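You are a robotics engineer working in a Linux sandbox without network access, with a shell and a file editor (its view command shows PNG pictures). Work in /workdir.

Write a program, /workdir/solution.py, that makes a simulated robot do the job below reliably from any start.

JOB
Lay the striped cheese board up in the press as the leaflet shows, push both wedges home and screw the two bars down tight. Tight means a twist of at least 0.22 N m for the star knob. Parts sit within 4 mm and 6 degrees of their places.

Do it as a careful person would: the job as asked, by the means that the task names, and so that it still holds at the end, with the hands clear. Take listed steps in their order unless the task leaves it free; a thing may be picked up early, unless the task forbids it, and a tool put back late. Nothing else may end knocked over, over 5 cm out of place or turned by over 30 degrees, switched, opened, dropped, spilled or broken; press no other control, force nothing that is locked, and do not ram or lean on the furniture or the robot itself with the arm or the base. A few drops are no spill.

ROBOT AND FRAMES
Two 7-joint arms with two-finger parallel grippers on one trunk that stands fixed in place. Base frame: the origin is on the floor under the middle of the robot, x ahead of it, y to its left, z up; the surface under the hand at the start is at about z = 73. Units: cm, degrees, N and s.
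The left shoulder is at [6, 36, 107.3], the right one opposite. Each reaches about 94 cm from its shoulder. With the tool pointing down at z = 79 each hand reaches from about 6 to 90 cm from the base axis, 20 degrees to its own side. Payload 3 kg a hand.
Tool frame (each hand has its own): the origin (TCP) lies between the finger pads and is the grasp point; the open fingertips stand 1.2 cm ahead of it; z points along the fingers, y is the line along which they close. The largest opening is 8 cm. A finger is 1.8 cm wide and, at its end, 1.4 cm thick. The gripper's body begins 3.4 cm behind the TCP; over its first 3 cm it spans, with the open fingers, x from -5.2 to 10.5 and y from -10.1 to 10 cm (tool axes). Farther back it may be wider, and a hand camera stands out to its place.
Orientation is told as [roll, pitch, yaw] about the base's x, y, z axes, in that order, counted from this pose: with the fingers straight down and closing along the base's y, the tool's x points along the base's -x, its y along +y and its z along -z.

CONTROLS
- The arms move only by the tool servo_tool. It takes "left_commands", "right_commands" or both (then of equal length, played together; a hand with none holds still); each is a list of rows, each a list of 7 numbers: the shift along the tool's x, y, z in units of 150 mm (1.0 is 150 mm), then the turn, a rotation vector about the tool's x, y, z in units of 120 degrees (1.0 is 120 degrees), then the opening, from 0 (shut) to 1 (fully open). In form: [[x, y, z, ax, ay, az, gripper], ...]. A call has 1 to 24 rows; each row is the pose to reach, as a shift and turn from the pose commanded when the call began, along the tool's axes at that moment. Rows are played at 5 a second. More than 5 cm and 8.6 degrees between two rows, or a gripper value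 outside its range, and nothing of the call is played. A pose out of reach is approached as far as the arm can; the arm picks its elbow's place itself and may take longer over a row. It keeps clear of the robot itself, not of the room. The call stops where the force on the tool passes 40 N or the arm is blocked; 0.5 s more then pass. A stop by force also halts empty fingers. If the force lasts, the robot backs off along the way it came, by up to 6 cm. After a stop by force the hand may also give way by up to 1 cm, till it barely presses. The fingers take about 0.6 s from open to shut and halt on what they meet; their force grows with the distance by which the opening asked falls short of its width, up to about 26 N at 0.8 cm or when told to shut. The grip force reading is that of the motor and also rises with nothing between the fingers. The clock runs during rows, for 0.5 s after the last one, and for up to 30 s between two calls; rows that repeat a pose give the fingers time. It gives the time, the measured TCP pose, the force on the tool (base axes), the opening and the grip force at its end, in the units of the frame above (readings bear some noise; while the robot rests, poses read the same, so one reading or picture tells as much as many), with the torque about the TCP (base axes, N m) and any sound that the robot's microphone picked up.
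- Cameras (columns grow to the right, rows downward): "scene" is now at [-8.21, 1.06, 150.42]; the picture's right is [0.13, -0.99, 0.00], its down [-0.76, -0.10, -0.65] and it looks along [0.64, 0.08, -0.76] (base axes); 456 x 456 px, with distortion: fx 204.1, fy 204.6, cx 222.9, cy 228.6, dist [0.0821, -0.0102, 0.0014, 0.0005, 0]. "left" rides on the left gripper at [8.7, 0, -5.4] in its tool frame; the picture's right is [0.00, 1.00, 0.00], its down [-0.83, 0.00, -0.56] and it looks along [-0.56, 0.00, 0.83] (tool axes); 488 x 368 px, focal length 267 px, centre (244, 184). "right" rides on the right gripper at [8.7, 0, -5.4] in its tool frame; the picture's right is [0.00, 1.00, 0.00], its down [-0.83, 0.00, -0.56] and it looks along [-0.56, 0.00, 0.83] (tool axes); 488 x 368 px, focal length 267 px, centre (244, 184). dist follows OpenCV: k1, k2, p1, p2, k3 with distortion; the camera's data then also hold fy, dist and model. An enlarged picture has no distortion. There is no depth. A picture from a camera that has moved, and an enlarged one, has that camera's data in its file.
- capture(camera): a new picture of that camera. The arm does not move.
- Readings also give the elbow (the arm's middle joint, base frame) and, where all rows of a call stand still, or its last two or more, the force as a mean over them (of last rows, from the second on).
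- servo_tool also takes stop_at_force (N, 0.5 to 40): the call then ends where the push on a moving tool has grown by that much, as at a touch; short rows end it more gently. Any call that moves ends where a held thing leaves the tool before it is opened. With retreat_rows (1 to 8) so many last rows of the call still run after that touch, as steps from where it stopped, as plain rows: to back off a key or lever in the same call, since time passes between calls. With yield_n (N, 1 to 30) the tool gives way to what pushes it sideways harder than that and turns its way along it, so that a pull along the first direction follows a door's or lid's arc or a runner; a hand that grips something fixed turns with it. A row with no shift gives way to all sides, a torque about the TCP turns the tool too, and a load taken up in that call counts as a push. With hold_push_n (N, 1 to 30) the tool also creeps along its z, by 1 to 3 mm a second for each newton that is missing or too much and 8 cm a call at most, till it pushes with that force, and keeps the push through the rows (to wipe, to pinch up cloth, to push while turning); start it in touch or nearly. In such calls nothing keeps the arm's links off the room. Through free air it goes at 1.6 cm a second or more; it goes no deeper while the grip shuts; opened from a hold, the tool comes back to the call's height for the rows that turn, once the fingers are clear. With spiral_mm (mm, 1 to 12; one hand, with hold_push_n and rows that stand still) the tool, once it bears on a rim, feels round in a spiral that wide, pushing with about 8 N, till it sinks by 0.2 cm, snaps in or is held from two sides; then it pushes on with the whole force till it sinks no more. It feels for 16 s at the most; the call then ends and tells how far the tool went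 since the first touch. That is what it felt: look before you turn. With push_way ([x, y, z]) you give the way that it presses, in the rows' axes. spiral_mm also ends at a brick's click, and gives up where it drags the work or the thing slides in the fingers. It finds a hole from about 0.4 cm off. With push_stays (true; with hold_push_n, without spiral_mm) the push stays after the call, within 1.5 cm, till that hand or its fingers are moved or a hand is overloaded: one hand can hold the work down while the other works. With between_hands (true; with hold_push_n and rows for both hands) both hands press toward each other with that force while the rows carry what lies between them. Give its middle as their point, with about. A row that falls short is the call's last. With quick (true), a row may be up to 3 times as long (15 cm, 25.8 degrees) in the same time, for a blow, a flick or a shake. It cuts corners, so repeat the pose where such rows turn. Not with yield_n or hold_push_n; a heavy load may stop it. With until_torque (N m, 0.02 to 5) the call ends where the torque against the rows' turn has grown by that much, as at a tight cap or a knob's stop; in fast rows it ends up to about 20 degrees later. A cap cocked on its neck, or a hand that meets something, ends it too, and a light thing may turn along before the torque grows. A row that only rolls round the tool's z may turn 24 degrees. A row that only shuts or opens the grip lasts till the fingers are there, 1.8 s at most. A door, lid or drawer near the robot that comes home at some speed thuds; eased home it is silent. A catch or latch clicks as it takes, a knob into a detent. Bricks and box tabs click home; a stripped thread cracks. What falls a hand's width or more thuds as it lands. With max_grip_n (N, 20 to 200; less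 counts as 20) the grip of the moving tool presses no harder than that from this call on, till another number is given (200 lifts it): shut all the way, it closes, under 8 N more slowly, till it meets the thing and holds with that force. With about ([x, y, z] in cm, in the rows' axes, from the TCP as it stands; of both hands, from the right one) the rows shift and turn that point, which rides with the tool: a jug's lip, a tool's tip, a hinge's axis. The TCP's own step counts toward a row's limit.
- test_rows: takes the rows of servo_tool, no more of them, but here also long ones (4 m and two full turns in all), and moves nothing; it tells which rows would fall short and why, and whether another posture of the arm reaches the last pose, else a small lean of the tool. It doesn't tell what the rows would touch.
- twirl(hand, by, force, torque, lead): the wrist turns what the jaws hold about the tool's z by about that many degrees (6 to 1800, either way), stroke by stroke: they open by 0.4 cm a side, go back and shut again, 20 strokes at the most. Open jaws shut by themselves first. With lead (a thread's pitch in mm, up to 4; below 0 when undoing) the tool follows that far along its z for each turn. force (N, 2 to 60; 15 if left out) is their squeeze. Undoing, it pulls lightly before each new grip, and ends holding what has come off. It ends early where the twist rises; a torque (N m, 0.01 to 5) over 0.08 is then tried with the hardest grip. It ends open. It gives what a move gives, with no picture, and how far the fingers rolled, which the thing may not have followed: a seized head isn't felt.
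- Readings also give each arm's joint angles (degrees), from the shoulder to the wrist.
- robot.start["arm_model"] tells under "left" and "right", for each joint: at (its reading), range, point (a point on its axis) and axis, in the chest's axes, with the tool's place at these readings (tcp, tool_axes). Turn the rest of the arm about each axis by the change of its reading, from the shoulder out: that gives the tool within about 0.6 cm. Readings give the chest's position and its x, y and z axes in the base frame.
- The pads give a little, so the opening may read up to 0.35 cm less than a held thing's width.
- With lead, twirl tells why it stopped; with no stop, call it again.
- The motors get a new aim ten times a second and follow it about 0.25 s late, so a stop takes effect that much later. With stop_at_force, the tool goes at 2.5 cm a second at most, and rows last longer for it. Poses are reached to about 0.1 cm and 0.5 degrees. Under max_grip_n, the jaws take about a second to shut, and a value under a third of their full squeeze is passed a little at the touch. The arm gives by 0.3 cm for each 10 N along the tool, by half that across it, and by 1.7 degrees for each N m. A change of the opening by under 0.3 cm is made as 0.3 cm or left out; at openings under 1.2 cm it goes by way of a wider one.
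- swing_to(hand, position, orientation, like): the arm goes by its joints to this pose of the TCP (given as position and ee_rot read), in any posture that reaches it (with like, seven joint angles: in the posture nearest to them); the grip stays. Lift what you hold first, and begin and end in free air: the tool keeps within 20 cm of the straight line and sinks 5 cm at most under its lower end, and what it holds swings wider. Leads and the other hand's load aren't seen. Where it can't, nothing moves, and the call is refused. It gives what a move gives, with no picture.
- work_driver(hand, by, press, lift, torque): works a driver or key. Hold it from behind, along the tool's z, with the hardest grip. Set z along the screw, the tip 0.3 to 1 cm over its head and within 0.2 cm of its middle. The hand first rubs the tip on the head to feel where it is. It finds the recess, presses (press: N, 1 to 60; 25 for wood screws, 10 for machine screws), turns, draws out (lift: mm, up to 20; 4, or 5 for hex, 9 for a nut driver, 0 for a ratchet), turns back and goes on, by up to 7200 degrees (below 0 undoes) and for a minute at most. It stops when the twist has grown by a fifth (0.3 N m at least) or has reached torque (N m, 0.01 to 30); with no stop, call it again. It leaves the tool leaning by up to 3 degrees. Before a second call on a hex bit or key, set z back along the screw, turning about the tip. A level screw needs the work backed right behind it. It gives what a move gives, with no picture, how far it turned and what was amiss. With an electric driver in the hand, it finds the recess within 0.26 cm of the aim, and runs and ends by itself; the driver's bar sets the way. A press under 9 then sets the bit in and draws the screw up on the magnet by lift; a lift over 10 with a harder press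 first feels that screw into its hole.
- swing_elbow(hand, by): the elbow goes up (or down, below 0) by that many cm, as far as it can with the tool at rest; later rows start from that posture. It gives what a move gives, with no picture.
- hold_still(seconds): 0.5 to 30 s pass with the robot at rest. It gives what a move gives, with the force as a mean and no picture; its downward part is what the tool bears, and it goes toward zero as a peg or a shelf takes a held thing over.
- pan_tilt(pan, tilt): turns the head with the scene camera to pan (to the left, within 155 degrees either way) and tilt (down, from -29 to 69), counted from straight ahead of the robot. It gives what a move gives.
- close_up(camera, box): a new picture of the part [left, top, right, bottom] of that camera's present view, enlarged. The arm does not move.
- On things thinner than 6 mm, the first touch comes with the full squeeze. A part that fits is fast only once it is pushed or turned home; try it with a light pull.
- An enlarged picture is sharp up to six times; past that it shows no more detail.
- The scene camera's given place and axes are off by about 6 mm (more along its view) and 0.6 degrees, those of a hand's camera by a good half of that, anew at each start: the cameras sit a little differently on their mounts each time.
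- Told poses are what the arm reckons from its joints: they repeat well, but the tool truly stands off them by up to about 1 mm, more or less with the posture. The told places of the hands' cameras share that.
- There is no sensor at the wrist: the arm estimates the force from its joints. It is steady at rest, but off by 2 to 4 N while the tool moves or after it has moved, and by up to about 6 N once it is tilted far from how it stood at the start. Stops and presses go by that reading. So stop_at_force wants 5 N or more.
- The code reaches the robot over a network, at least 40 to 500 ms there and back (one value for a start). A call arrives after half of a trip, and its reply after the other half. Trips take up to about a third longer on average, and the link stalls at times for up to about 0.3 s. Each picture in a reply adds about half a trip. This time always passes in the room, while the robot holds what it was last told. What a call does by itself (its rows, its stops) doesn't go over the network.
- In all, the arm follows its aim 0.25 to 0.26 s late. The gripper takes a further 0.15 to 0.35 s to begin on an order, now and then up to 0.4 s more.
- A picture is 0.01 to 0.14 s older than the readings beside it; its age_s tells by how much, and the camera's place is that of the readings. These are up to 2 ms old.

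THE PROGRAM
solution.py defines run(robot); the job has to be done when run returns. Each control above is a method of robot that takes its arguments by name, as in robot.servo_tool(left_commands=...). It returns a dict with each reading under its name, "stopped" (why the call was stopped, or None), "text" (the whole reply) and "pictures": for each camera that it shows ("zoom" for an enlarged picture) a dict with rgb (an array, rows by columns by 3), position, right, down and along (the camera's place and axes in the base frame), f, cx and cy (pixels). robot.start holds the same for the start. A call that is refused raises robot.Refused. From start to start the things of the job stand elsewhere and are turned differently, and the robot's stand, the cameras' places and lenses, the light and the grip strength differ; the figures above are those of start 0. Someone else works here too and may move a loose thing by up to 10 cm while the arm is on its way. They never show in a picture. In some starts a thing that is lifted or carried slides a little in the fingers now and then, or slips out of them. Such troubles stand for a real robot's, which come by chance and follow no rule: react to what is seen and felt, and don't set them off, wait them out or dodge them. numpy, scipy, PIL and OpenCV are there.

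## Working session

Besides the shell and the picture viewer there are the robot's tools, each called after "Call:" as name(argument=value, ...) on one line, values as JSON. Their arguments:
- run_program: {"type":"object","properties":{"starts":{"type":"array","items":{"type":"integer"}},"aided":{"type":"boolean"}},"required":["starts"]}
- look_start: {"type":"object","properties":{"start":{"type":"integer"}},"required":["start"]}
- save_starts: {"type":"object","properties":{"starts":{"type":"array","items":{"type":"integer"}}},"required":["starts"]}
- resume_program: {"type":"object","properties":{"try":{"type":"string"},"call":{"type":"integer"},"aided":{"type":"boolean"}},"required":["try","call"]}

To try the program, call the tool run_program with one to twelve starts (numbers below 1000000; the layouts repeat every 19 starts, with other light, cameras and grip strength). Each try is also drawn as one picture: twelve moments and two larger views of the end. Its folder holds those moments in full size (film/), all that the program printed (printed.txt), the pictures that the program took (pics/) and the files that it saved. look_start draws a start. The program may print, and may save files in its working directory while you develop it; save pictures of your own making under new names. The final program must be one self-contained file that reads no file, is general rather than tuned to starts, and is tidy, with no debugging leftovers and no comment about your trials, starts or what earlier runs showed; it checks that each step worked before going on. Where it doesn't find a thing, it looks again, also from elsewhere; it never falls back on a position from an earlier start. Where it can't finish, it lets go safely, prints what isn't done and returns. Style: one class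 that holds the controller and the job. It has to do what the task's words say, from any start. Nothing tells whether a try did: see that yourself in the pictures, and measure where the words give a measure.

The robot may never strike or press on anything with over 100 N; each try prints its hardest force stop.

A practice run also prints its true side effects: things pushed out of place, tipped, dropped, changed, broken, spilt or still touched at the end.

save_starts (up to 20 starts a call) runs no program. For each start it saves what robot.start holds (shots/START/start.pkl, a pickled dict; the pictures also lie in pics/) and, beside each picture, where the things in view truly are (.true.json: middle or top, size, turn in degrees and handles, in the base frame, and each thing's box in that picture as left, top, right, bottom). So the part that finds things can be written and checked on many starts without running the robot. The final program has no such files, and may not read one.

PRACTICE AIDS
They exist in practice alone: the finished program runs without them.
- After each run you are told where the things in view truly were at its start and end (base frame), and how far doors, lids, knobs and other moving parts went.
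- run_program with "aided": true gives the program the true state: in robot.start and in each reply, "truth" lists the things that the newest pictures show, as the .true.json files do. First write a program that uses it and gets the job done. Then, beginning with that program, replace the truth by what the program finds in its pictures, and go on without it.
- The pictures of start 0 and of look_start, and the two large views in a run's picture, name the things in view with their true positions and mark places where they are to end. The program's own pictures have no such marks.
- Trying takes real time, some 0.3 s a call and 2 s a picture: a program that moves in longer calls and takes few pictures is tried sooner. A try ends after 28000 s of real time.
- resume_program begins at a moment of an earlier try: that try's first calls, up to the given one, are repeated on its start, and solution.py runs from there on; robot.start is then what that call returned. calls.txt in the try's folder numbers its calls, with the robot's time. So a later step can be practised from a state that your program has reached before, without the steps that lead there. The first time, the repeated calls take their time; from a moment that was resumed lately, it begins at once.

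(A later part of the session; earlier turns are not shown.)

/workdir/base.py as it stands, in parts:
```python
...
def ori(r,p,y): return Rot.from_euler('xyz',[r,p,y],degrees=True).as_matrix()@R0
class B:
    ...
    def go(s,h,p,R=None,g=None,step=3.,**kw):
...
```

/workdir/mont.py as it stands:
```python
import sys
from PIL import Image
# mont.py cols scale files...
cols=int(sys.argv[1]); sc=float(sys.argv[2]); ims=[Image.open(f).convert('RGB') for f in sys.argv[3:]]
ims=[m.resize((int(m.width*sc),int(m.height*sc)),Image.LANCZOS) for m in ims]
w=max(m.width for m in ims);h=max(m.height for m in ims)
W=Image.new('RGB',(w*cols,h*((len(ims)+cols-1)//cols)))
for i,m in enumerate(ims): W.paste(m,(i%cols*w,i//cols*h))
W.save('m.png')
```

Call:
run_program(starts=[3])

```text
start 3: the program ran to its end; ended at 40 s after 22 calls; force stops 0; side effects: none; picture: runs/004_start3/film.png
truly, at the start (base frame, cm): brown hardwood strip middle [68.5, 18.8, 75.3], turned -91.0 degrees; cream hardwood strip middle [44.2, -16.6, 74.1], turned -4.0 degrees; red hardwood strip middle [69.1, 28.0, 75.3], turned -90.0 degrees; cream hardwood strip middle [68.5, 23.4, 75.3], turned -91.0 degrees; orange hardwood strip middle [68.8, -16.4, 75.3], turned -89.0 degrees; brown hardwood strip middle [69.1, -30.2, 75.3], turned -90.0 degrees; orange hardwood strip middle [68.5, 37.2, 75.3], turned -91.0 degrees; cream hardwood strip middle [68.8, -21.0, 75.3], turned -89.0 degrees; red hardwood strip middle [69.1, -34.8, 75.3], turned -90.0 degrees; cream hardwood strip middle [68.5, 41.8, 75.3], turned -91.0 degrees; brown hardwood strip middle [68.8, 32.6, 75.3], turned -89.0 degrees; oak wedge middle [81.1, -25.3, 76.5], turned 112.0 degrees; oak wedge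 middle [84.0, -38.4, 76.5], turned -79.0 degrees; clamping bar middle [53.0, 31.2, 75.4], turned -90.0 degrees; clamping bar middle [53.0, -28.8, 75.4], turned -90.0 degrees; star knob middle [93.7, 40.3, 75.3], turned -53.0 degrees
truly, at the end (base frame, cm): brown hardwood strip middle [68.5, 18.8, 75.3], turned -91.0 degrees; cream hardwood strip middle [44.2, -16.6, 74.1], turned -4.0 degrees; red hardwood strip middle [69.1, 28.0, 75.3], turned -90.0 degrees; cream hardwood strip middle [68.5, 23.4, 75.3], turned -91.0 degrees; orange hardwood strip middle [68.8, -16.4, 75.3], turned -89.0 degrees; brown hardwood strip middle [69.1, -30.2, 75.3], turned -90.0 degrees; orange hardwood strip middle [68.5, 37.2, 75.3], turned -91.0 degrees; cream hardwood strip middle [68.8, -21.0, 75.3], turned -89.0 degrees; red hardwood strip middle [69.1, -34.8, 75.3], turned -90.0 degrees; cream hardwood strip middle [68.8, 41.9, 75.3], turned -91.0 degrees; brown hardwood strip middle [68.8, 32.6, 75.3], turned -89.0 degrees; oak wedge middle [81.1, -25.3, 76.5], turned 112.0 degrees; oak wedge middle [84.0, -38.4, 76.5], turned -79.0 degrees; clamping bar middle [53.0, 31.2, 75.4], turned -90.0 degrees; clamping bar middle [53.0, -28.8, 75.4], turned -90.0 degrees; star knob middle [93.7, 40.3, 75.3], turned -53.0 degrees
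[85.16, 40.38, 79.56] [0.4, -44.3, -0.2] None
[91.59, 40.24, 82.39] [-0.2, -16.6, 0.0] None
t: 39.0
left_position: [54.97, 25.0, 100.05]
left_ee_rot: [-0.1, -55.5, -89.9]
left_force: [-0.4, -0.3, 1.7]
left_ft_torque: [0.39, -0.04, -0.31]
left_gripper_width: 8.01
left_grip_force: 0.1
left_joint angles: [41.5, 4.3, -45.9, 132.7, 64.3, 70.7, -132.7]
left_elbow: [16.0, 35.11, 138.39]
right_position: [55.07, -9.92, 100.0]
right_ee_rot: [-0.1, 0.1, -0.4]
right_force: [0.6, 3.3, 0.9]
right_ft_torque: [-0.5, 0.26, 0.06]
right_gripper_width: 8.01
right_grip_force: 0.1
right_joint angles: [24.5, 6.0, 3.6, 122.0, -0.5, 52.1, 28.8]
right_elbow: [16.2, -30.78, 137.9]
left joints allow a turn about the tool's z of: [70.0, -250.0]
chest position: [0.0, 0.01, 107.29]
chest axes: [[1.0, 0.0, 0.0], [0.0, 1.0, 0.0], [0.0, 0.0, 1.0]]
head pan, tilt: [3.1, 53.4]
```

```bash
cd /workdir; ls runs/004_start3/pics/*_zoom.png;  python3 mont.py 3 1.0 runs/004_start3/pics/*_zoom.png
```

```text
runs/004_start3/pics/003_zoom.png
runs/004_start3/pics/006_zoom.png
runs/004_start3/pics/009_zoom.png
runs/004_start3/pics/011_zoom.png
runs/004_start3/pics/015_zoom.png
runs/004_start3/pics/017_zoom.png
runs/004_start3/pics/021_zoom.png
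runs/004_start3/pics/022_zoom.png
runs/004_start3/pics/028_zoom.png
```

View /workdir/m.png

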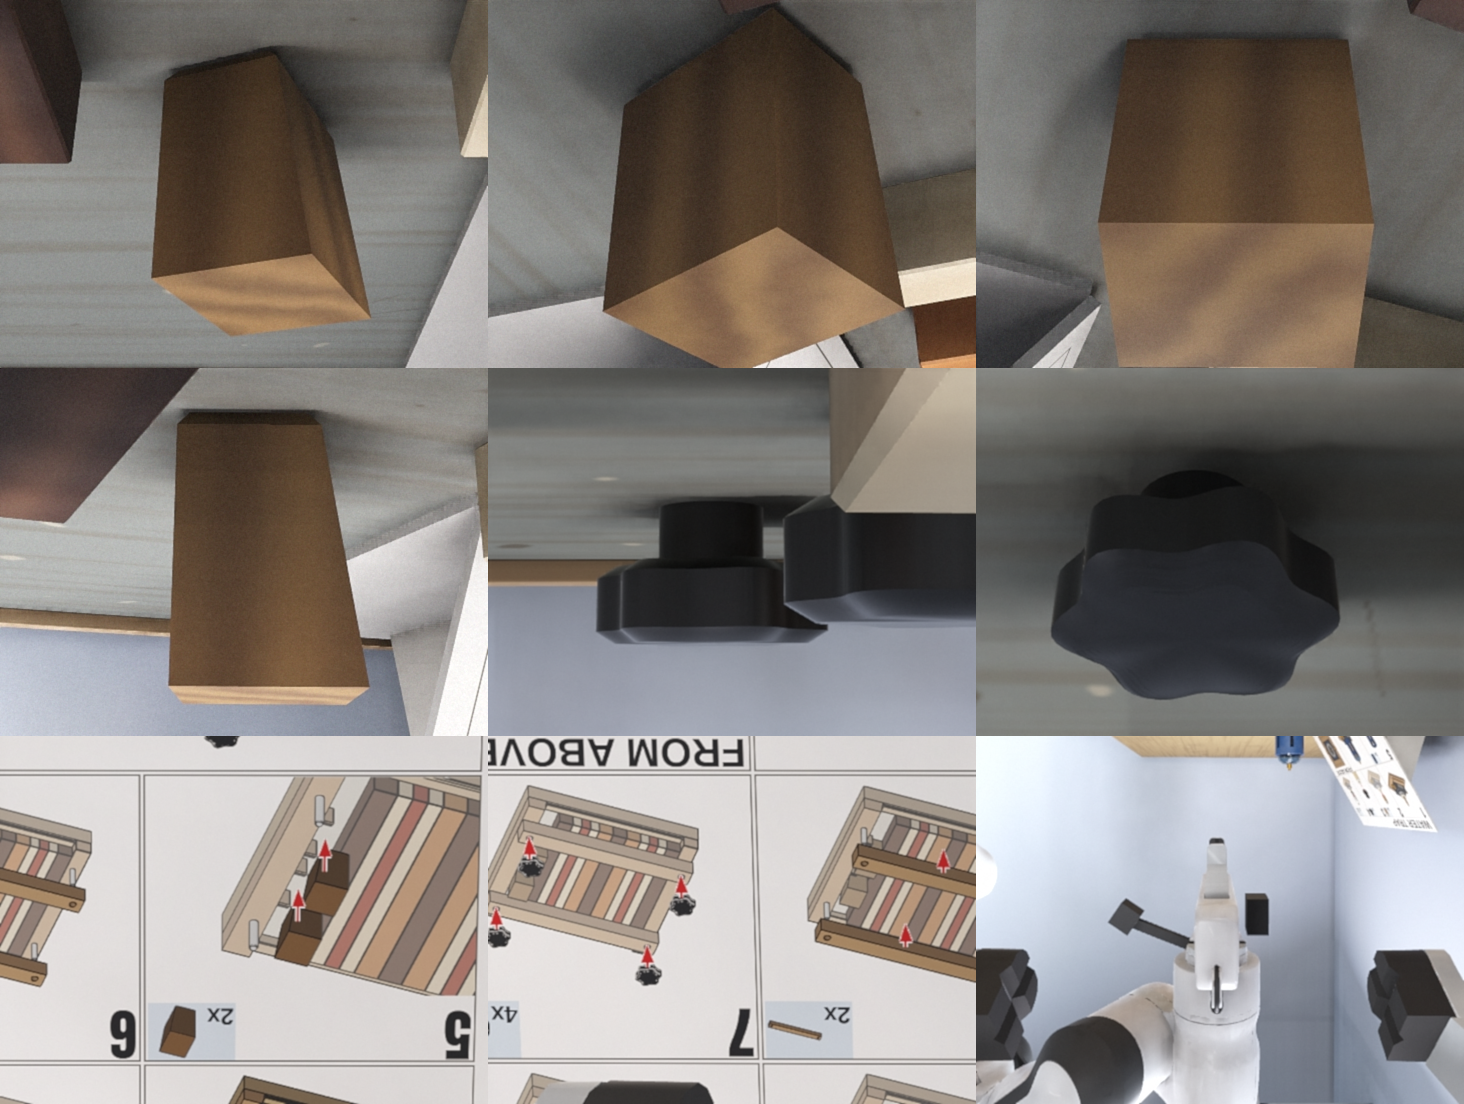

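```bash
cd /workdir; python3 -c "
import cv2,scipy,numpy; print(cv2.__version__,scipy.__version__,numpy.__version__,hasattr(cv2,'SIFT_create'),hasattr(cv2,'createLineSegmentDetector'))
try:
    import matplotlib; print('mpl')
except Exception as e: print(e)"; free -g | head -2
cat base.py > solution.py; cat >> solution.py <<'E'
def run(robot):
    b=B(robot)
    C=np.array([68.7,1.2,76])
    def view(h,target,yaw,pitch,dist,mag=1):
        R=ori(0,pitch,yaw); cam=np.array(target)-dist*(R@[-.42,0,.907]); p=cam-R@[8.7,0,-5.4]
        r=b.go(h,p,R); print(h,p,r[h+'_position'],r[h+'_joint angles'])
        robot.capture(camera=h)
    b.go('left',[45,50,110])
    for h,sg in (('right',1),('left',-1)):
        for yaw,pitch,dist in ((0,0,36),(0,-25,32),(0,15,32),(-45*sg,0,33),(45*sg,0,33),(90*sg,0,33),(90*sg,-20,30),(135*sg,0,33),(180*sg,0,33),(180*sg,25,30),(90*sg,0,26)):
            view(h,C,yaw,pitch,dist)
        b.go(h,[55,-25*sg,108],ori(0,0,0)); robot.capture(camera=h)
        for y in (25,45):
            for x,z,pt in ((62,100,-25),(70,108,0)):
                b.go(h,[x,-y*sg-5,z],ori(0,pt,0)); robot.capture(camera=h)
        b.go(h,[45,-50*sg,110],ori(0,0,0))
    robot.capture(camera='scene')
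E
```

```text
4.12.0 1.16.1 2.3.5 True True
No module named 'matplotlib'
               total        used        free      shared  buff/cache   available
Mem:               3           0           3           0           0           3
```

Call:
run_program(starts=[3], aided=true)

```text
start 3: the program ran to its end; ended at 106 s after 68 calls; force stops 0; side effects: none; picture: runs/005_start3/film.png
truly, at the start (base frame, cm): brown hardwood strip middle [68.5, 18.8, 75.3], turned -91.0 degrees; cream hardwood strip middle [44.2, -16.6, 74.1], turned -4.0 degrees; red hardwood strip middle [69.1, 28.0, 75.3], turned -90.0 degrees; cream hardwood strip middle [68.5, 23.4, 75.3], turned -91.0 degrees; orange hardwood strip middle [68.8, -16.4, 75.3], turned -89.0 degrees; brown hardwood strip middle [69.1, -30.2, 75.3], turned -90.0 degrees; orange hardwood strip middle [68.5, 37.2, 75.3], turned -91.0 degrees; cream hardwood strip middle [68.8, -21.0, 75.3], turned -89.0 degrees; red hardwood strip middle [69.1, -34.8, 75.3], turned -90.0 degrees; cream hardwood strip middle [68.5, 41.8, 75.3], turned -91.0 degrees; brown hardwood strip middle [68.8, 32.6, 75.3], turned -89.0 degrees; oak wedge middle [81.1, -25.3, 76.5], turned 112.0 degrees; oak wedge middle [84.0, -38.4, 76.5], turned -79.0 degrees; clamping bar middle [53.0, 31.2, 75.4], turned -90.0 degrees; clamping bar middle [53.0, -28.8, 75.4], turned -90.0 degrees; star knob middle [93.7, 40.3, 75.3], turned -53.0 degrees
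truly, at the end (base frame, cm): brown hardwood strip middle [68.5, 18.8, 75.3], turned -91.0 degrees; cream hardwood strip middle [44.2, -16.6, 74.1], turned -4.0 degrees; red hardwood strip middle [69.1, 28.0, 75.3], turned -90.0 degrees; cream hardwood strip middle [68.5, 23.4, 75.3], turned -91.0 degrees; orange hardwood strip middle [68.8, -16.4, 75.3], turned -89.0 degrees; brown hardwood strip middle [69.1, -30.2, 75.3], turned -90.0 degrees; orange hardwood strip middle [68.5, 37.2, 75.3], turned -91.0 degrees; cream hardwood strip middle [68.8, -21.0, 75.3], turned -89.0 degrees; red hardwood strip middle [69.1, -34.8, 75.3], turned -90.0 degrees; cream hardwood strip middle [68.5, 41.8, 75.3], turned -91.0 degrees; brown hardwood strip middle [68.8, 32.6, 75.3], turned -89.0 degrees; oak wedge middle [81.1, -25.3, 76.5], turned 112.0 degrees; oak wedge middle [84.0, -38.4, 76.5], turned -79.0 degrees; clamping bar middle [53.0, 31.2, 75.4], turned -90.0 degrees; clamping bar middle [53.0, -28.8, 75.4], turned -90.0 degrees; star knob middle [93.7, 40.3, 75.3], turned -53.0 degrees
right [ 62.28   1.2  103.25] [62.34, 1.28, 103.26] [18.6, 25.3, 17.9, 90.6, -8.4, 65.5, 38.4]
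right [54.42  1.2  95.41] [54.33, 1.16, 95.44] [28.9, 13.4, 9.4, 125.1, -40.6, 27.1, 72.4]
right [ 70.24   1.2  100.05] [70.23, 1.2, 99.91] [22.8, 61.7, 16.2, 31.4, -6.5, 100.8, 31.6]
right [ 65.05   4.85 100.53] [65.14, 4.88, 100.6] [30.6, 34.2, 5.4, 79.0, -3.3, 66.9, 81.4]
right [ 65.05  -2.45 100.53] [65.06, -2.4, 100.52] [14.5, 27.3, 18.2, 91.8, -9.4, 62.4, -9.9]
right [ 68.7   -3.96 100.53] [68.69, -4.01, 100.57] [8.7, 33.3, 23.8, 83.6, -14.1, 66.3, -55.2]
right [68.7  -9.92 95.16] [68.66, -9.75, 95.12] [-9.0, 30.9, 32.0, 102.1, 4.6, 44.4, -74.7]
right [ 72.35  -2.45 100.53] [72.36, -2.54, 100.49] [7.8, 43.5, 29.2, 68.7, -20.6, 73.0, -98.9]
right [ 73.86   1.2  100.53] [73.93, 1.27, 100.56] [11.6, 53.6, 33.9, 52.6, -27.1, 79.9, -141.6]
right [63.02  1.2  97.41] [63.12, 1.06, 97.42] [4.7, 24.9, 32.1, 109.1, -46.8, 36.4, -112.6]
right [68.7  -1.02 94.18] [68.7, -0.94, 94.25] [11.4, 40.0, 23.6, 82.5, -17.4, 61.2, -51.4]
left [ 62.28   1.2  103.25] [62.21, 1.18, 103.3] [22.0, 22.0, 11.4, 94.7, -4.8, 63.9, 34.8]
left [54.42  1.2  95.41] [54.42, 1.17, 95.37] [32.3, 11.2, 3.7, 128.4, -38.7, 24.4, 69.0]
left [ 70.24   1.2  100.05] [70.29, 1.17, 100.05] [20.8, 53.1, 11.9, 46.3, -1.8, 94.5, 29.2]
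left [ 65.05  -2.45 100.53] [65.07, -2.39, 100.47] [29.8, 31.1, 4.1, 84.3, -2.5, 64.6, 79.2]
left [ 65.05   4.85 100.53] [65.01, 4.86, 100.53] [13.9, 25.0, 16.4, 94.8, -8.0, 61.6, -12.5]
left [ 68.7    6.36 100.53] [68.72, 6.35, 100.59] [7.8, 30.7, 21.9, 87.2, -12.3, 64.6, -57.6]
left [68.7  12.32 95.16] [68.65, 12.25, 95.19] [-9.3, 28.7, 29.7, 104.1, 7.6, 44.3, -78.7]
left [ 72.35   4.85 100.53] [72.43, 4.91, 100.47] [6.1, 40.7, 27.6, 72.9, -18.3, 71.0, -101.2]
left [ 73.86   1.2  100.53] [73.8, 1.26, 100.54] [8.5, 49.6, 32.9, 59.5, -25.2, 77.3, -142.9]
left [63.02  1.2  97.41] [63.13, 1.12, 97.36] [6.0, 22.1, 28.2, 112.4, -44.8, 33.5, -114.1]
left [68.7   3.42 94.18] [68.66, 3.37, 94.19] [11.0, 37.0, 20.8, 86.8, -14.4, 58.7, -54.6]
```

```bash
cd /workdir; cd runs/005_start3/pics; ls *.png | tr '\n' ' '; cd /workdir; python3 mont.py 4 .9 $(ls runs/005_start3/pics/*_right.png | sed -n '2p;4p;7p;11p;14,17p') $(ls runs/005_start3/pics/*_left.png | tail -4|head -3) $(ls runs/005_start3/pics/*_scene.png | tail -1)
```

```text
000_left.png 000_right.png 000_scene.png 004_right.png 006_right.png 009_right.png 011_right.png 014_right.png 016_right.png 019_right.png 021_right.png 024_right.png 026_right.png 029_right.png 031_right.png 034_right.png 036_right.png 039_right.png 041_right.png 045_left.png 048_left.png 050_left.png 053_left.png 055_left.png 058_left.png 060_left.png 062_left.png 065_left.png 068_left.png 070_left.png 073_left.png 075_left.png 077_left.png 080_left.png 082_left.png 085_scene.png 
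```

View /workdir/m.png

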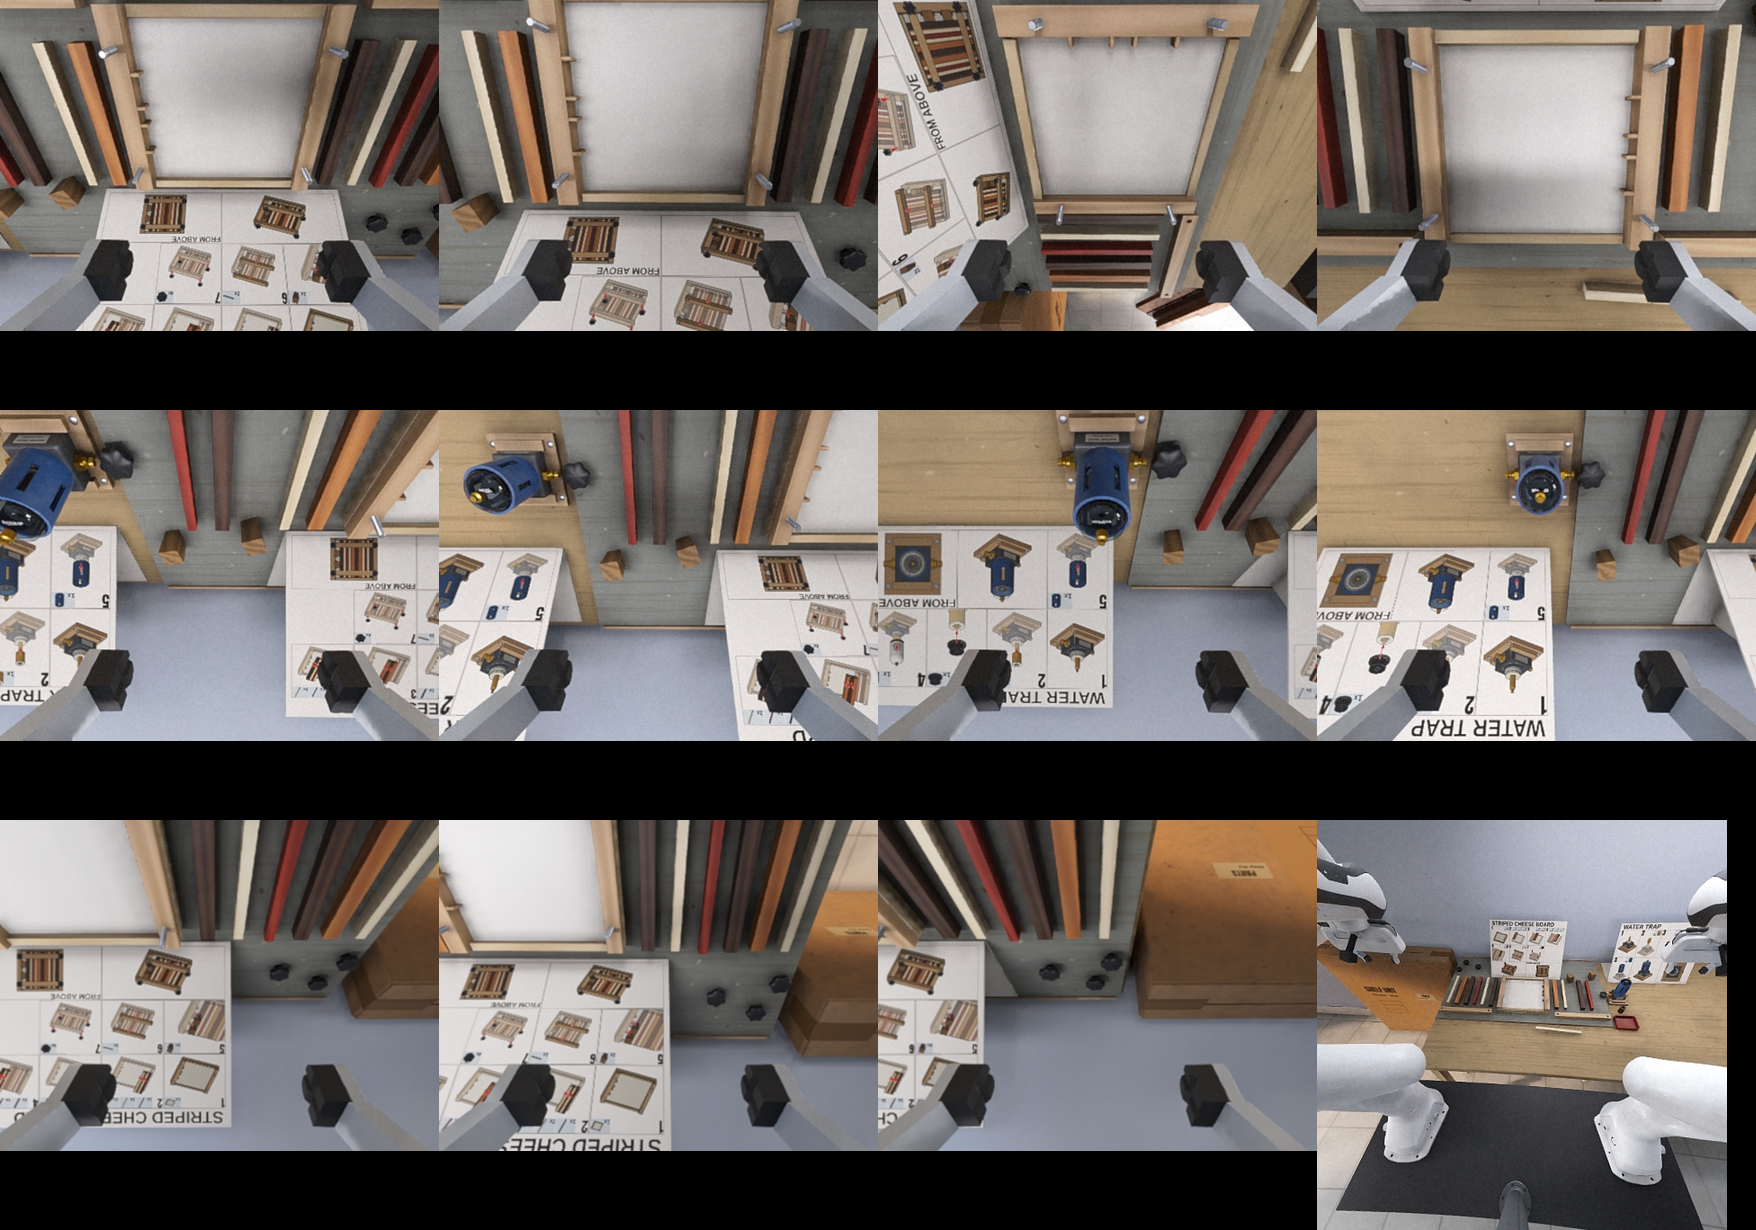

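```bash
cd /workdir; cat > tri.py <<'E'
import json,glob,numpy as np
np.set_printoptions(precision=2,suppress=True,linewidth=200)
def cam(run,n):
    f=[g for g in glob.glob(f'runs/{run}/pics/{n:03d}_*.json') if 'true' not in g][0]; return json.load(open(f))
def ray(run,n,u,v):
    c=cam(run,n); d=np.array(c['along'])+np.array(c['right'])*(u-c['cx'])/c['f']+np.array(c['down'])*(v-c['cy'])/c['f']
    return np.array(c['position']),d/np.linalg.norm(d)
def tri(run,obs,sc=1,cell=(10000,10000),z=None):
    A=np.zeros((3,3));b=np.zeros(3);rs=[]
    for n,u,v in obs:
        o,d=ray(run,n,(u%cell[0])/sc,(v%cell[1])/sc); M=np.eye(3)-np.outer(d,d);A+=M;b+=M@o;rs.append((M,o))
    if z is not None: return o+d*(z-o[2])/d[2]
    p=np.linalg.solve(A,b); return p,round(max(np.linalg.norm(M@(p-o)) for M,o in rs),2)
E
python3 -c "
from tri import *
T=lambda n,*o,**k:print(n,tri('003_start0',o,1.2,(585,441),**k))
T('FR stud',(3,130,253),(6,860,380),(8,1285,140),(13,997,739),(19,707,1041))
T('FL stud',(3,464,251),(17,178,1173),(19,1052,1039))
T('NR stud',(11,315,808),(13,661,737))
T('R rail far outer',(6,843,401),(8,1186,79),(13,1058,711))
T('R rail far inner',(6,893,401),(8,1209,157),(13,1066,677))
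T('R rail near inner',(11,279,835),(13,594,677))
T('L rail far inner',(3,427,273),(17,112,1110))
T('L rail far outer',(3,457,273),(17,123,1146))
T('far stop top inner R',(6,902,373),(8,1257,158),(13,1039,660))
T('far stop top outer R',(6,902,389),(8,1225,158),(13,1062,660))
T('near stop top inner R',(11,270,797),(13,622,654))
T('rib1',(6,912,279),(8,1398,180),(13,935,666))
T('rib2',(6,909,188),(8,1505,180),(13,854,666),(11,263,549))
T('rib3',(6,908,125),(8,1567,180),(13,808,666),(11,262,615))
T('rib4',(8,1674,180),(13,727,666),(11,260,711))
T('leaf BR',(3,86,275),(19,671,1026),(6,742,394))
T('leaf BL',(3,507,274),(19,1084,1025))
T=lambda n,*o,**k:print(n,tri('005_start3',o,.9,(439,410),**k))
T('leaf BR',(34,286,532),(36,717,550),(39,1289,533),(41,1708,548))
T('leaf TR',(34,287,716),(39,1288,711))
T('leaf BL',(75,231,941),(77,669,959),(80,984,940))
T('leaf TL',(75,231,1127),(80,984,1126))
T('leaf2 BL',(34,116,526),(36,563,547),(39,1113,526),(41,1550,548))
T('leaf2 TL',(34,115,706),(39,1113,707))
T('leaf2 bottom',(41,1320,548),z=73)
T('dev tip',(36,476,497),(39,1102,538),(41,1540,497))
T('dev rim',(41,1517,490),z=86);T('dev rim',(41,1565,490),z=86)
T('dev plate',(41,1507,433),z=74.5);T('dev plate',(41,1573,433),z=74.5)
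T('board far R',(34,167,586),(36,600,627),(39,1129,586),(41,1571,625))
T('board far L',(75,324,995),(77,770,1036),(80,1121,995))
T('carton corner',(77,797,1055),(80,1139,1018),(75,352,1018))
T('wall',(80,1000,999),z=73)
T('table near',(85,1500,1080),z=73)
"
```

```text
FR stud (array([74.61, -5.99, 81.27]), np.float64(0.21))
FL stud (array([74.28, 18.55, 81.39]), np.float64(0.14))
NR stud (array([58.06, -6.22, 81.1 ]), np.float64(0.05))
R rail far outer (array([79.06, -7.49, 77.88]), np.float64(0.19))
R rail far inner (array([78.91, -4.78, 78.06]), np.float64(0.09))
R rail near inner (array([53.63, -5.1 , 77.89]), np.float64(0.02))
L rail far inner (array([79.05, 17.99, 77.38]), np.float64(0.09))
L rail far outer (array([78.92, 20.52, 77.67]), np.float64(0.15))
far stop top inner R (array([77.64, -4.4 , 77.11]), np.float64(0.22))
far stop top outer R (array([78.91, -4.42, 77.05]), np.float64(0.15))
near stop top inner R (array([54.8 , -4.67, 76.34]), np.float64(0.19))
rib1 (array([71.66, -3.82, 78.13]), np.float64(0.32))
rib2 (array([67.51, -3.85, 78.14]), np.float64(0.26))
rib3 (array([65.1 , -3.86, 78.18]), np.float64(0.29))
rib4 (array([60.95, -3.96, 78.26]), np.float64(0.34))
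leaf BR (array([ 81.45, -14.41,  74.48]), np.float64(0.14))
leaf BL (array([80.91, 26.73, 74.81]), np.float64(0.12))
leaf BR (array([ 81.4 , -19.54,  75.45]), np.float64(0.13))
leaf TR (array([ 96.59, -19.29, 100.34]), np.float64(0.42))
leaf BL (array([82.02, 21.83, 74.82]), np.float64(0.18))
leaf TL (array([ 97.1 ,  21.66, 100.95]), np.float64(0.13))
leaf2 BL (array([ 82.05, -47.56,  73.55]), np.float64(0.16))
leaf2 TL (array([ 97.26, -47.56,  99.46]), np.float64(0.0))
leaf2 bottom [ 82.38 -90.76  73.  ]
dev tip (array([ 68.84, -49.67,  87.04]), np.float64(0.02))
dev rim [ 68.39 -52.21  86.  ]
dev rim [ 68.4  -46.89  86.  ]
dev plate [ 63.69 -54.12  74.5 ]
dev plate [ 63.7  -44.92  74.5 ]
board far R (array([101.16, -42.69,  74.79]), np.float64(0.44))
board far L (array([103.75,  45.99,  73.24]), np.float64(0.48))
carton corner (array([102.41,  49.58,  79.88]), np.float64(0.27))
wall [105.93  15.67  73.  ]
table near [19.03  9.5  73.  ]
```

```bash
mkdir -p /workdir/src; cd /workdir; cat > src/00_head.py <<'E'
"""Lays up the striped cheese board in its press, wedges it and screws the two bars down.

Lengths are in cm, angles in degrees, poses are 4 x 4 matrices in the base frame. Parts are
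found by fitting their drawn edges to the pictures of the hand cameras, which are first
calibrated on the press itself.
"""
import itertools
from types import SimpleNamespace as Record

import cv2
import numpy as np
from scipy.spatial import ConvexHull
from scipy.spatial.transform import Rotation

E
cat > src/10_geom.py <<'E'

def unit(v):
    return v / np.maximum(np.linalg.norm(v, axis=-1, keepdims=True), 1e-9)


def turn(vector):
    """Rotation matrix of a rotation vector in degrees."""
    return cv2.Rodrigues(np.radians(np.asarray(vector, float)))[0]


def turn_of(matrix):
    """Rotation vector, in degrees, of a rotation matrix or pose."""
    return Rotation.from_matrix(matrix[:3, :3]).as_rotvec(degrees=True)


def pose(place=(0, 0, 0), axes=None):
    result = np.eye(4)
    result[:3, 3] = place
    if axes is not None:
        result[:3, :3] = axes
    return result


def spin(vector):
    return pose(axes=turn(vector))


def inverse(frame):
    return pose(-frame[:3, :3].T @ frame[:3, 3], frame[:3, :3].T)


def carry(frame, points):
    """Points given in a frame, told in that frame's parent."""
    return np.asarray(points, float) @ frame[:3, :3].T + frame[:3, 3]


def raised(frame, height):
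    return pose(UP * height) @ frame


def angle_between(a, b):
    return np.degrees(np.arccos(np.clip(unit(a) @ unit(b), -1, 1)))


def bearing(v):
    return np.degrees(np.arctan2(v[1], v[0]))


def wrap(angle, period=360):
    return (angle + period / 2) % period - period / 2


def corners(low, high):
    return np.array(list(itertools.product(*zip(low, high))), float)


def planes_of(points):
    """Faces (outward normal, offset) of the convex hull of some points."""
    return np.unique(ConvexHull(points).equations.round(5), axis=0)


def moved_planes(frame, planes):
    normals = planes[:, :3] @ frame[:3, :3].T
    return np.column_stack([normals, planes[:, 3] - normals @ frame[:3, 3]])


def circle(radius, count):
    angles = np.arange(count) * 2 * np.pi / count
    return np.column_stack([radius * np.cos(angles), radius * np.sin(angles)])


def prism(outline, low, high, axes=(0, 1, 2), spacing=1.0):
    """An anticlockwise outline drawn out from low to high along the last of the axes.

    Each edge sample holds its point, half its extent and the normals of its two faces.
    """
    ends = [np.column_stack([outline, np.full(len(outline), z)]) for z in (low, high)]
    sides = unit(np.cross(np.roll(ends[0], -1, 0) - ends[0], UP))
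    edges = []
    for i, side in enumerate(sides):
        j = (i + 1) % len(sides)
        for a, b, other in ((ends[0][i], ends[0][j], -UP), (ends[1][i], ends[1][j], UP),
                            (ends[0][i], ends[1][i], sides[i - 1])):
            length = np.linalg.norm(b - a)
            count = int(max(round(length / spacing), min(4, round(length / 0.45)), 1))
            edges += [(a + (b - a) * (k + 0.5) / count, (b - a) / count / 2, side, other)
                      for k in range(count)]
    order = np.argsort(axes)
    points = np.vstack(ends)[:, order]
    return Record(edges=np.array(edges)[..., order], solids=[planes_of(points)], points=points)


def block(low, high, spacing=1.0):
    outline = [(low[0], low[1]), (high[0], low[1]), (high[0], high[1]), (low[0], high[1])]
    return prism(outline, low[2], high[2], spacing=spacing)


def joined(shapes):
    return Record(edges=np.vstack([s.edges for s in shapes]),
                  solids=[solid for s in shapes for solid in s.solids],
                  points=np.vstack([s.points for s in shapes]))


def hidden_by(planes, eye, points):
    """Which of the points a convex solid hides from the eye."""
    at_eye = planes[:, :3] @ eye + planes[:, 3] + 0.03
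    slope = points @ planes[:, :3].T + planes[:, 3] + 0.03 - at_eye
    slope[np.abs(slope) < 1e-9] = 1e-9
    crossing = -at_eye / slope
    enter = np.where(slope < 0, crossing, 0).max(1)
    leave = np.where(slope > 0, crossing, 1).min(1)
    return np.maximum(enter, 0) < np.minimum(leave, 1)


def project(view, points, camera=None):
    camera = view.camera if camera is None else camera
    local = (points - camera[:3, 3]) @ camera[:3, :3]
    return local[..., :2] / np.maximum(local[..., 2:], 0.05) * view.focal + view.centre


def rays(view, pixels):
    flat = (np.asarray(pixels, float) - view.centre) / view.focal
    return unit(np.concatenate([flat, np.ones_like(flat[..., :1])], -1) @ view.camera[:3, :3].T)


def on_level(view, pixels, height):
    ways, eye = rays(view, pixels), view.camera[:3, 3]
    return eye + ways * (height - eye[2]) / np.minimum(ways[..., 2:], -0.05)


def sample(image, pixels):
    """Values of an image at an array of pixels of any shape."""
    grid = np.asarray(pixels, np.float32)
    grid = grid.reshape(len(grid), -1, 2)
    values = cv2.remap(image, grid, None, cv2.INTER_LINEAR, borderMode=cv2.BORDER_REPLICATE)
    return values.reshape(pixels.shape[:-1] + image.shape[2:])

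E
cat > fitpress.py <<'E'
exec(open('src/00_head.py').read()); UP=np.array([0,0,1.]); exec(open('src/10_geom.py').read())
import json,glob,sys
np.set_printoptions(precision=3,suppress=True,linewidth=200)
MOUNT=pose([8.7,0,-5.4],np.array([[0,1,0],[-.8263,0,-.5632],[-.5632,0,.8263]]).T)
def load(f,w=8):
    c=json.load(open(f[:-4]+'.json')); rgb=cv2.imread(f)[...,::-1].copy()
    v=Record(rgb=rgb,told=pose(c['position'],np.array([c['right'],c['down'],c['along']]).T),focal=c['f'],centre=np.array([c['cx'],c['cy']])-0.5)
    v.camera=v.told; v.lab=cv2.GaussianBlur(cv2.cvtColor(rgb.astype(np.float32)/255,cv2.COLOR_RGB2Lab),(0,0),.7)
    m=np.zeros(rgb.shape[:2],np.uint8); m[4:-4,4:-4]=1
    for s in(-1,1):
        P=np.vstack([corners((-1.1,w/2-.1,-1),(1.1,w/2+1.6,1.3)),corners((-1.3,w/2,-4),(1.3,w/2+3,-3))])*[1,s,1]
        cv2.fillConvexPoly(m,cv2.convexHull(project(v,P,MOUNT).astype(np.int32)),0)
    v.free=m; return v
def visible(v,shape,T):
    eye=carry(inverse(T),v.camera[:3,3]); P,H,A,B=shape.edges.transpose(1,0,2)
    to=unit(eye-P); a=(A*to).sum(1); b=(B*to).sum(1)
    ok=((a>0)!=(b>0))|((a>0)&((A*B).sum(1)<.6))
    for s in shape.solids: ok&=~hidden_by(s,eye,P)
    ok&=sample(v.free,project(v,carry(T,P)))>0
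    return np.flatnonzero(ok)
def match(v,E,T,r):
    a=project(v,carry(T,E[:,0]-E[:,1]));b=project(v,carry(T,E[:,0]+E[:,1]));u=project(v,carry(T,E[:,0]))
    n=unit(b-a)[:,::-1]*[1,-1]; s=np.arange(-r-1,r+1.1,.5)
    px=u[:,None,None]+n[:,None,None]*s[None,:,None,None]+(b-a)[:,None,None]*np.linspace(-.35,.35,5)[None,None,:,None]
    pr=sample(v.lab,px).mean(2); g=np.linalg.norm(pr[:,2:]-pr[:,:-2],axis=2); s=s[1:-1]
    pk=(g[:,1:-1]>=g[:,2:])&(g[:,1:-1]>g[:,:-2])&(g[:,1:-1]>1.5)
    sc=pk*g[:,1:-1]/(g[:,1:-1]+3)*np.exp(-(s[1:-1]/r)**2*1.5); k=sc.argmax(1)+1;i=np.arange(len(k))
    d=s[k]+.25*(g[i,k-1]-g[i,k+1])/np.minimum(g[i,k-1]-2*g[i,k]+g[i,k+1],-1e-6)
    w=(sc.max(1)>0)*g[i,k]/(g[i,k]+3)
    return u+n*np.where(w>0,d,0)[:,None],n,w
G=dict(sx=8.2,sy=12.3,sr=.4,st=5.6,L=12.6,ro=-13.8,ri=-11.15,rb=-10.85,rh=2.2,li=11.3,lo=13.9,lh=2.1,si=11.2,sh=1.0,base=-1.4,r1=1.2,r2=5.3,rw=.2,ry=-10.05,rt=2.2)
def press(g):
    g=Record(**g); S=[]
    S.append(prism([(g.ro,0),(g.rb,0),(g.ri,g.rh),(g.ro,g.rh)],-g.L,g.L,(1,2,0)))
    S.append(block((-g.L,g.li,0),(g.L,g.lo,g.lh)))
    S.append(block((g.si,g.rb,0),(g.L,g.li,g.sh)));S.append(block((-g.L,g.rb,0),(-g.si,g.li,g.sh)))
    for x in(-g.r2,-g.r1,g.r1,g.r2): S.append(block((x-g.rw,g.ri,0),(x+g.rw,g.ry,g.rt)))
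    for x in(-g.sx,g.sx):
        for y in(-g.sy,g.sy): S.append(prism(circle(g.sr,12)+(x,y),g.lh,g.st))
    s=joined(S); return s
if __name__=='__main__':
  import builtins
  V=[load(f) for f in sorted(glob.glob('runs/005_start3/pics/*_right.png'))[1:12]]+[load(f) for f in sorted(glob.glob('runs/005_start3/pics/*_left.png'))[1:12]]+[load(f) for f in sorted(glob.glob('runs/003_start0/pics/*_zoom.png'))[:8]]
  grp=[0]*11+[1]*11+[2]*8
  x=np.r_[list(G.values()),np.zeros(30)]; nG=len(G)
  counts=[];mode=[0]
  def round(v):
      if mode[0]==0: counts.append(builtins.round(v)); return counts[-1]
      mode[0]+=1; return counts[mode[0]-2]
  def state(x,fresh=False):
      if fresh: counts.clear()
      mode[0]=0 if fresh else 1
      sh=press(dict(zip(G,x[:nG]))); o=[]
      for v,k in zip(V,grp):
          p=x[nG+10*k:nG+10*k+10]
          o.append((pose(p[:3]+[66.2,1.2+5*(k==2),75.6],turn([0,0,p[3]])),v.told@pose(p[4:7],turn(p[7:]))))
      return sh,o
  x0=x.copy()
  for it,r in enumerate([8,8,8,6,6,5,4,4,3,3,3,2,2,2,2,2]):
      sh,o=state(x,True); M=[]
      for v,(T,c) in zip(V,o):
          v.camera=c; i=visible(v,sh,T); P=sh.edges[i,0]
          i=i[~((P[:,2]<.05)&((abs(P[:,0])>12)|(abs(P[:,1])>13)))]
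          M.append((i,*match(v,sh.edges[i],T,r*v.focal/267)))
      def res(x):
          sh,o=state(x); return np.concatenate([((project(v,carry(T,sh.edges[i,0]),c)-t)*n).sum(1) for v,(T,c),(i,t,n,w) in zip(V,o,M)])
      e=res(x); J=np.array([(res(x+d*1e-3)-e)/1e-3 for d in np.eye(len(x))]).T
      w=np.concatenate([m[3] for m in M])/(1+(e/(r/4))**2)
      pr=np.r_[np.ones(nG)*(3000 if it<3 else 5),np.ones(30)*3]
      x-=np.linalg.solve(J.T@(J*w[:,None])+np.diag(pr),J.T@(w*e)+pr*(x-x0))
  print(np.median(abs(e)),{k:float('%.3f'%a) for k,a in zip(G,x)}); print(x[nG:].reshape(3,10))
  sh,o=state(x); ims=[]
  for j in (2,23,24,26,27,28):
      v=V[j];im=cv2.resize(v.rgb[...,::-1]*np.where(v.free,1,.7)[...,None],None,fx=1.5,fy=1.5,interpolation=cv2.INTER_CUBIC).clip(0,255).astype(np.uint8)
      for u in project(v,carry(o[j][0],sh.edges[M[j][0],0])): cv2.circle(im,tuple((((u+.5)*1.5-.5)*8).astype(int)),8,(255,0,0),-1,cv2.LINE_AA,3)
      ims.append(im)
  cv2.imwrite('m.png',np.vstack([np.hstack(ims[i:i+2]) for i in(0,2,4)]))
E
time python3 fitpress.py
```

```text
0.333540104329583 {'sx': 8.228, 'sy': 12.276, 'sr': 0.384, 'st': 5.02, 'L': 12.458, 'ro': -13.687, 'ri': -11.063, 'rb': -10.738, 'rh': 1.864, 'li': 11.21, 'lo': 13.67, 'lh': 1.8, 'si': 11.102, 'sh': 0.205, 'base': -1.4, 'r1': 1.203, 'r2': 5.404, 'rw': 0.216, 'ry': -10.002, 'rt': 1.756}
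[[ 0.189  0.045  1.502  0.379 -0.288  0.     0.048 -0.221 -0.095 -0.48 ]
 [ 0.192  0.057  1.379  0.092  0.358 -0.28   0.184 -0.049  0.227 -0.241]
 [ 0.085  0.067  0.971 -0.181 -0.234 -0.284  0.197 -0.977  0.003  0.501]]
real	0m14.192s
user	0m15.404s
sys	0m0.385s
```

View /workdir/m.png

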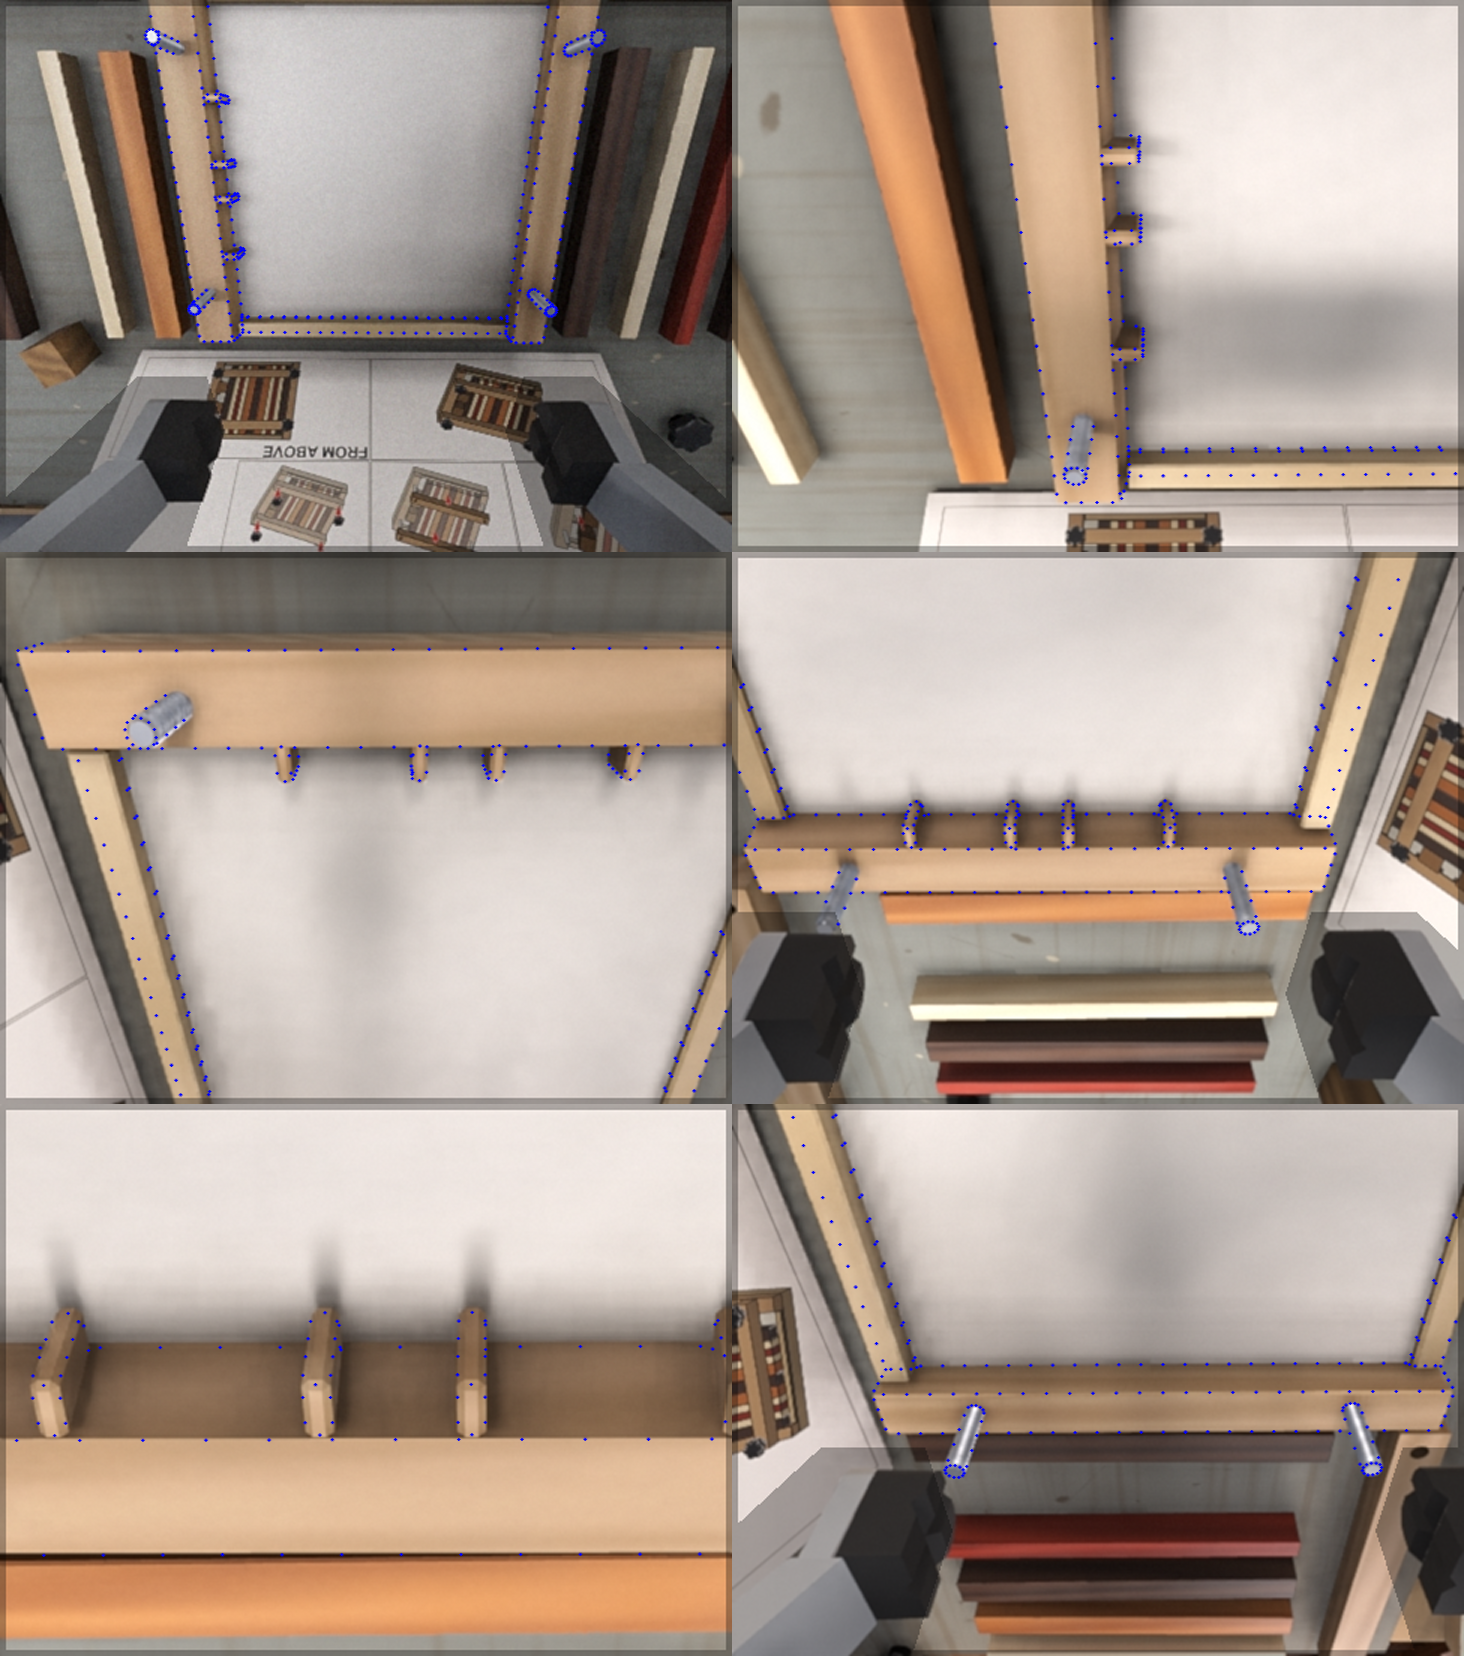

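```bash
cd /workdir; sed -i 's/^G=dict.*/G=dict(sx=8.2,sy=12.3,sr=.4,st=5.1,L=12.5,ro=-13.7,ri=-11.1,rb=-10.8,rh=1.9,li=11.2,lo=13.7,lh=1.9,si=11.2,sh=1.0,base=-1.4,r1=1.2,r2=5.4,rw=.2,ry=-10.05,rt=1.9)/; s/\[66.2,1.2+5\*(k==2),75.6\]/[66.3,1.25+5*(k==2),76.5]/; s/enumerate(\[8,8,8,6,6,5,4,4,3,3,3,2,2,2,2,2\])/enumerate([5,5,4,4,4,3,3,3,3,3,3,2,2,2,2,2,2,2,1.5,1.5,1.5])/; s/3000 if it<3/1e5 if it<8/' fitpress.py; python3 fitpress.py
```

```text
0.25328983366488567 {'sx': 8.222, 'sy': 12.267, 'sr': 0.386, 'st': 5.054, 'L': 12.446, 'ro': -13.677, 'ri': -11.053, 'rb': -10.735, 'rh': 1.897, 'li': 11.213, 'lo': 13.664, 'lh': 1.826, 'si': 11.133, 'sh': 1.024, 'base': -1.4, 'r1': 1.204, 'r2': 5.408, 'rw': 0.217, 'ry': -10.004, 'rt': 1.786}
[[ 0.1    0.005  0.567  0.134 -0.248 -0.003  0.069 -0.215 -0.198 -0.269]
 [ 0.099  0.003  0.486  0.085  0.42  -0.297  0.163 -0.1    0.131 -0.255]
 [-0.01   0.008  0.454 -0.128 -0.285 -0.012 -0.172 -0.885  0.135  0.441]]
```

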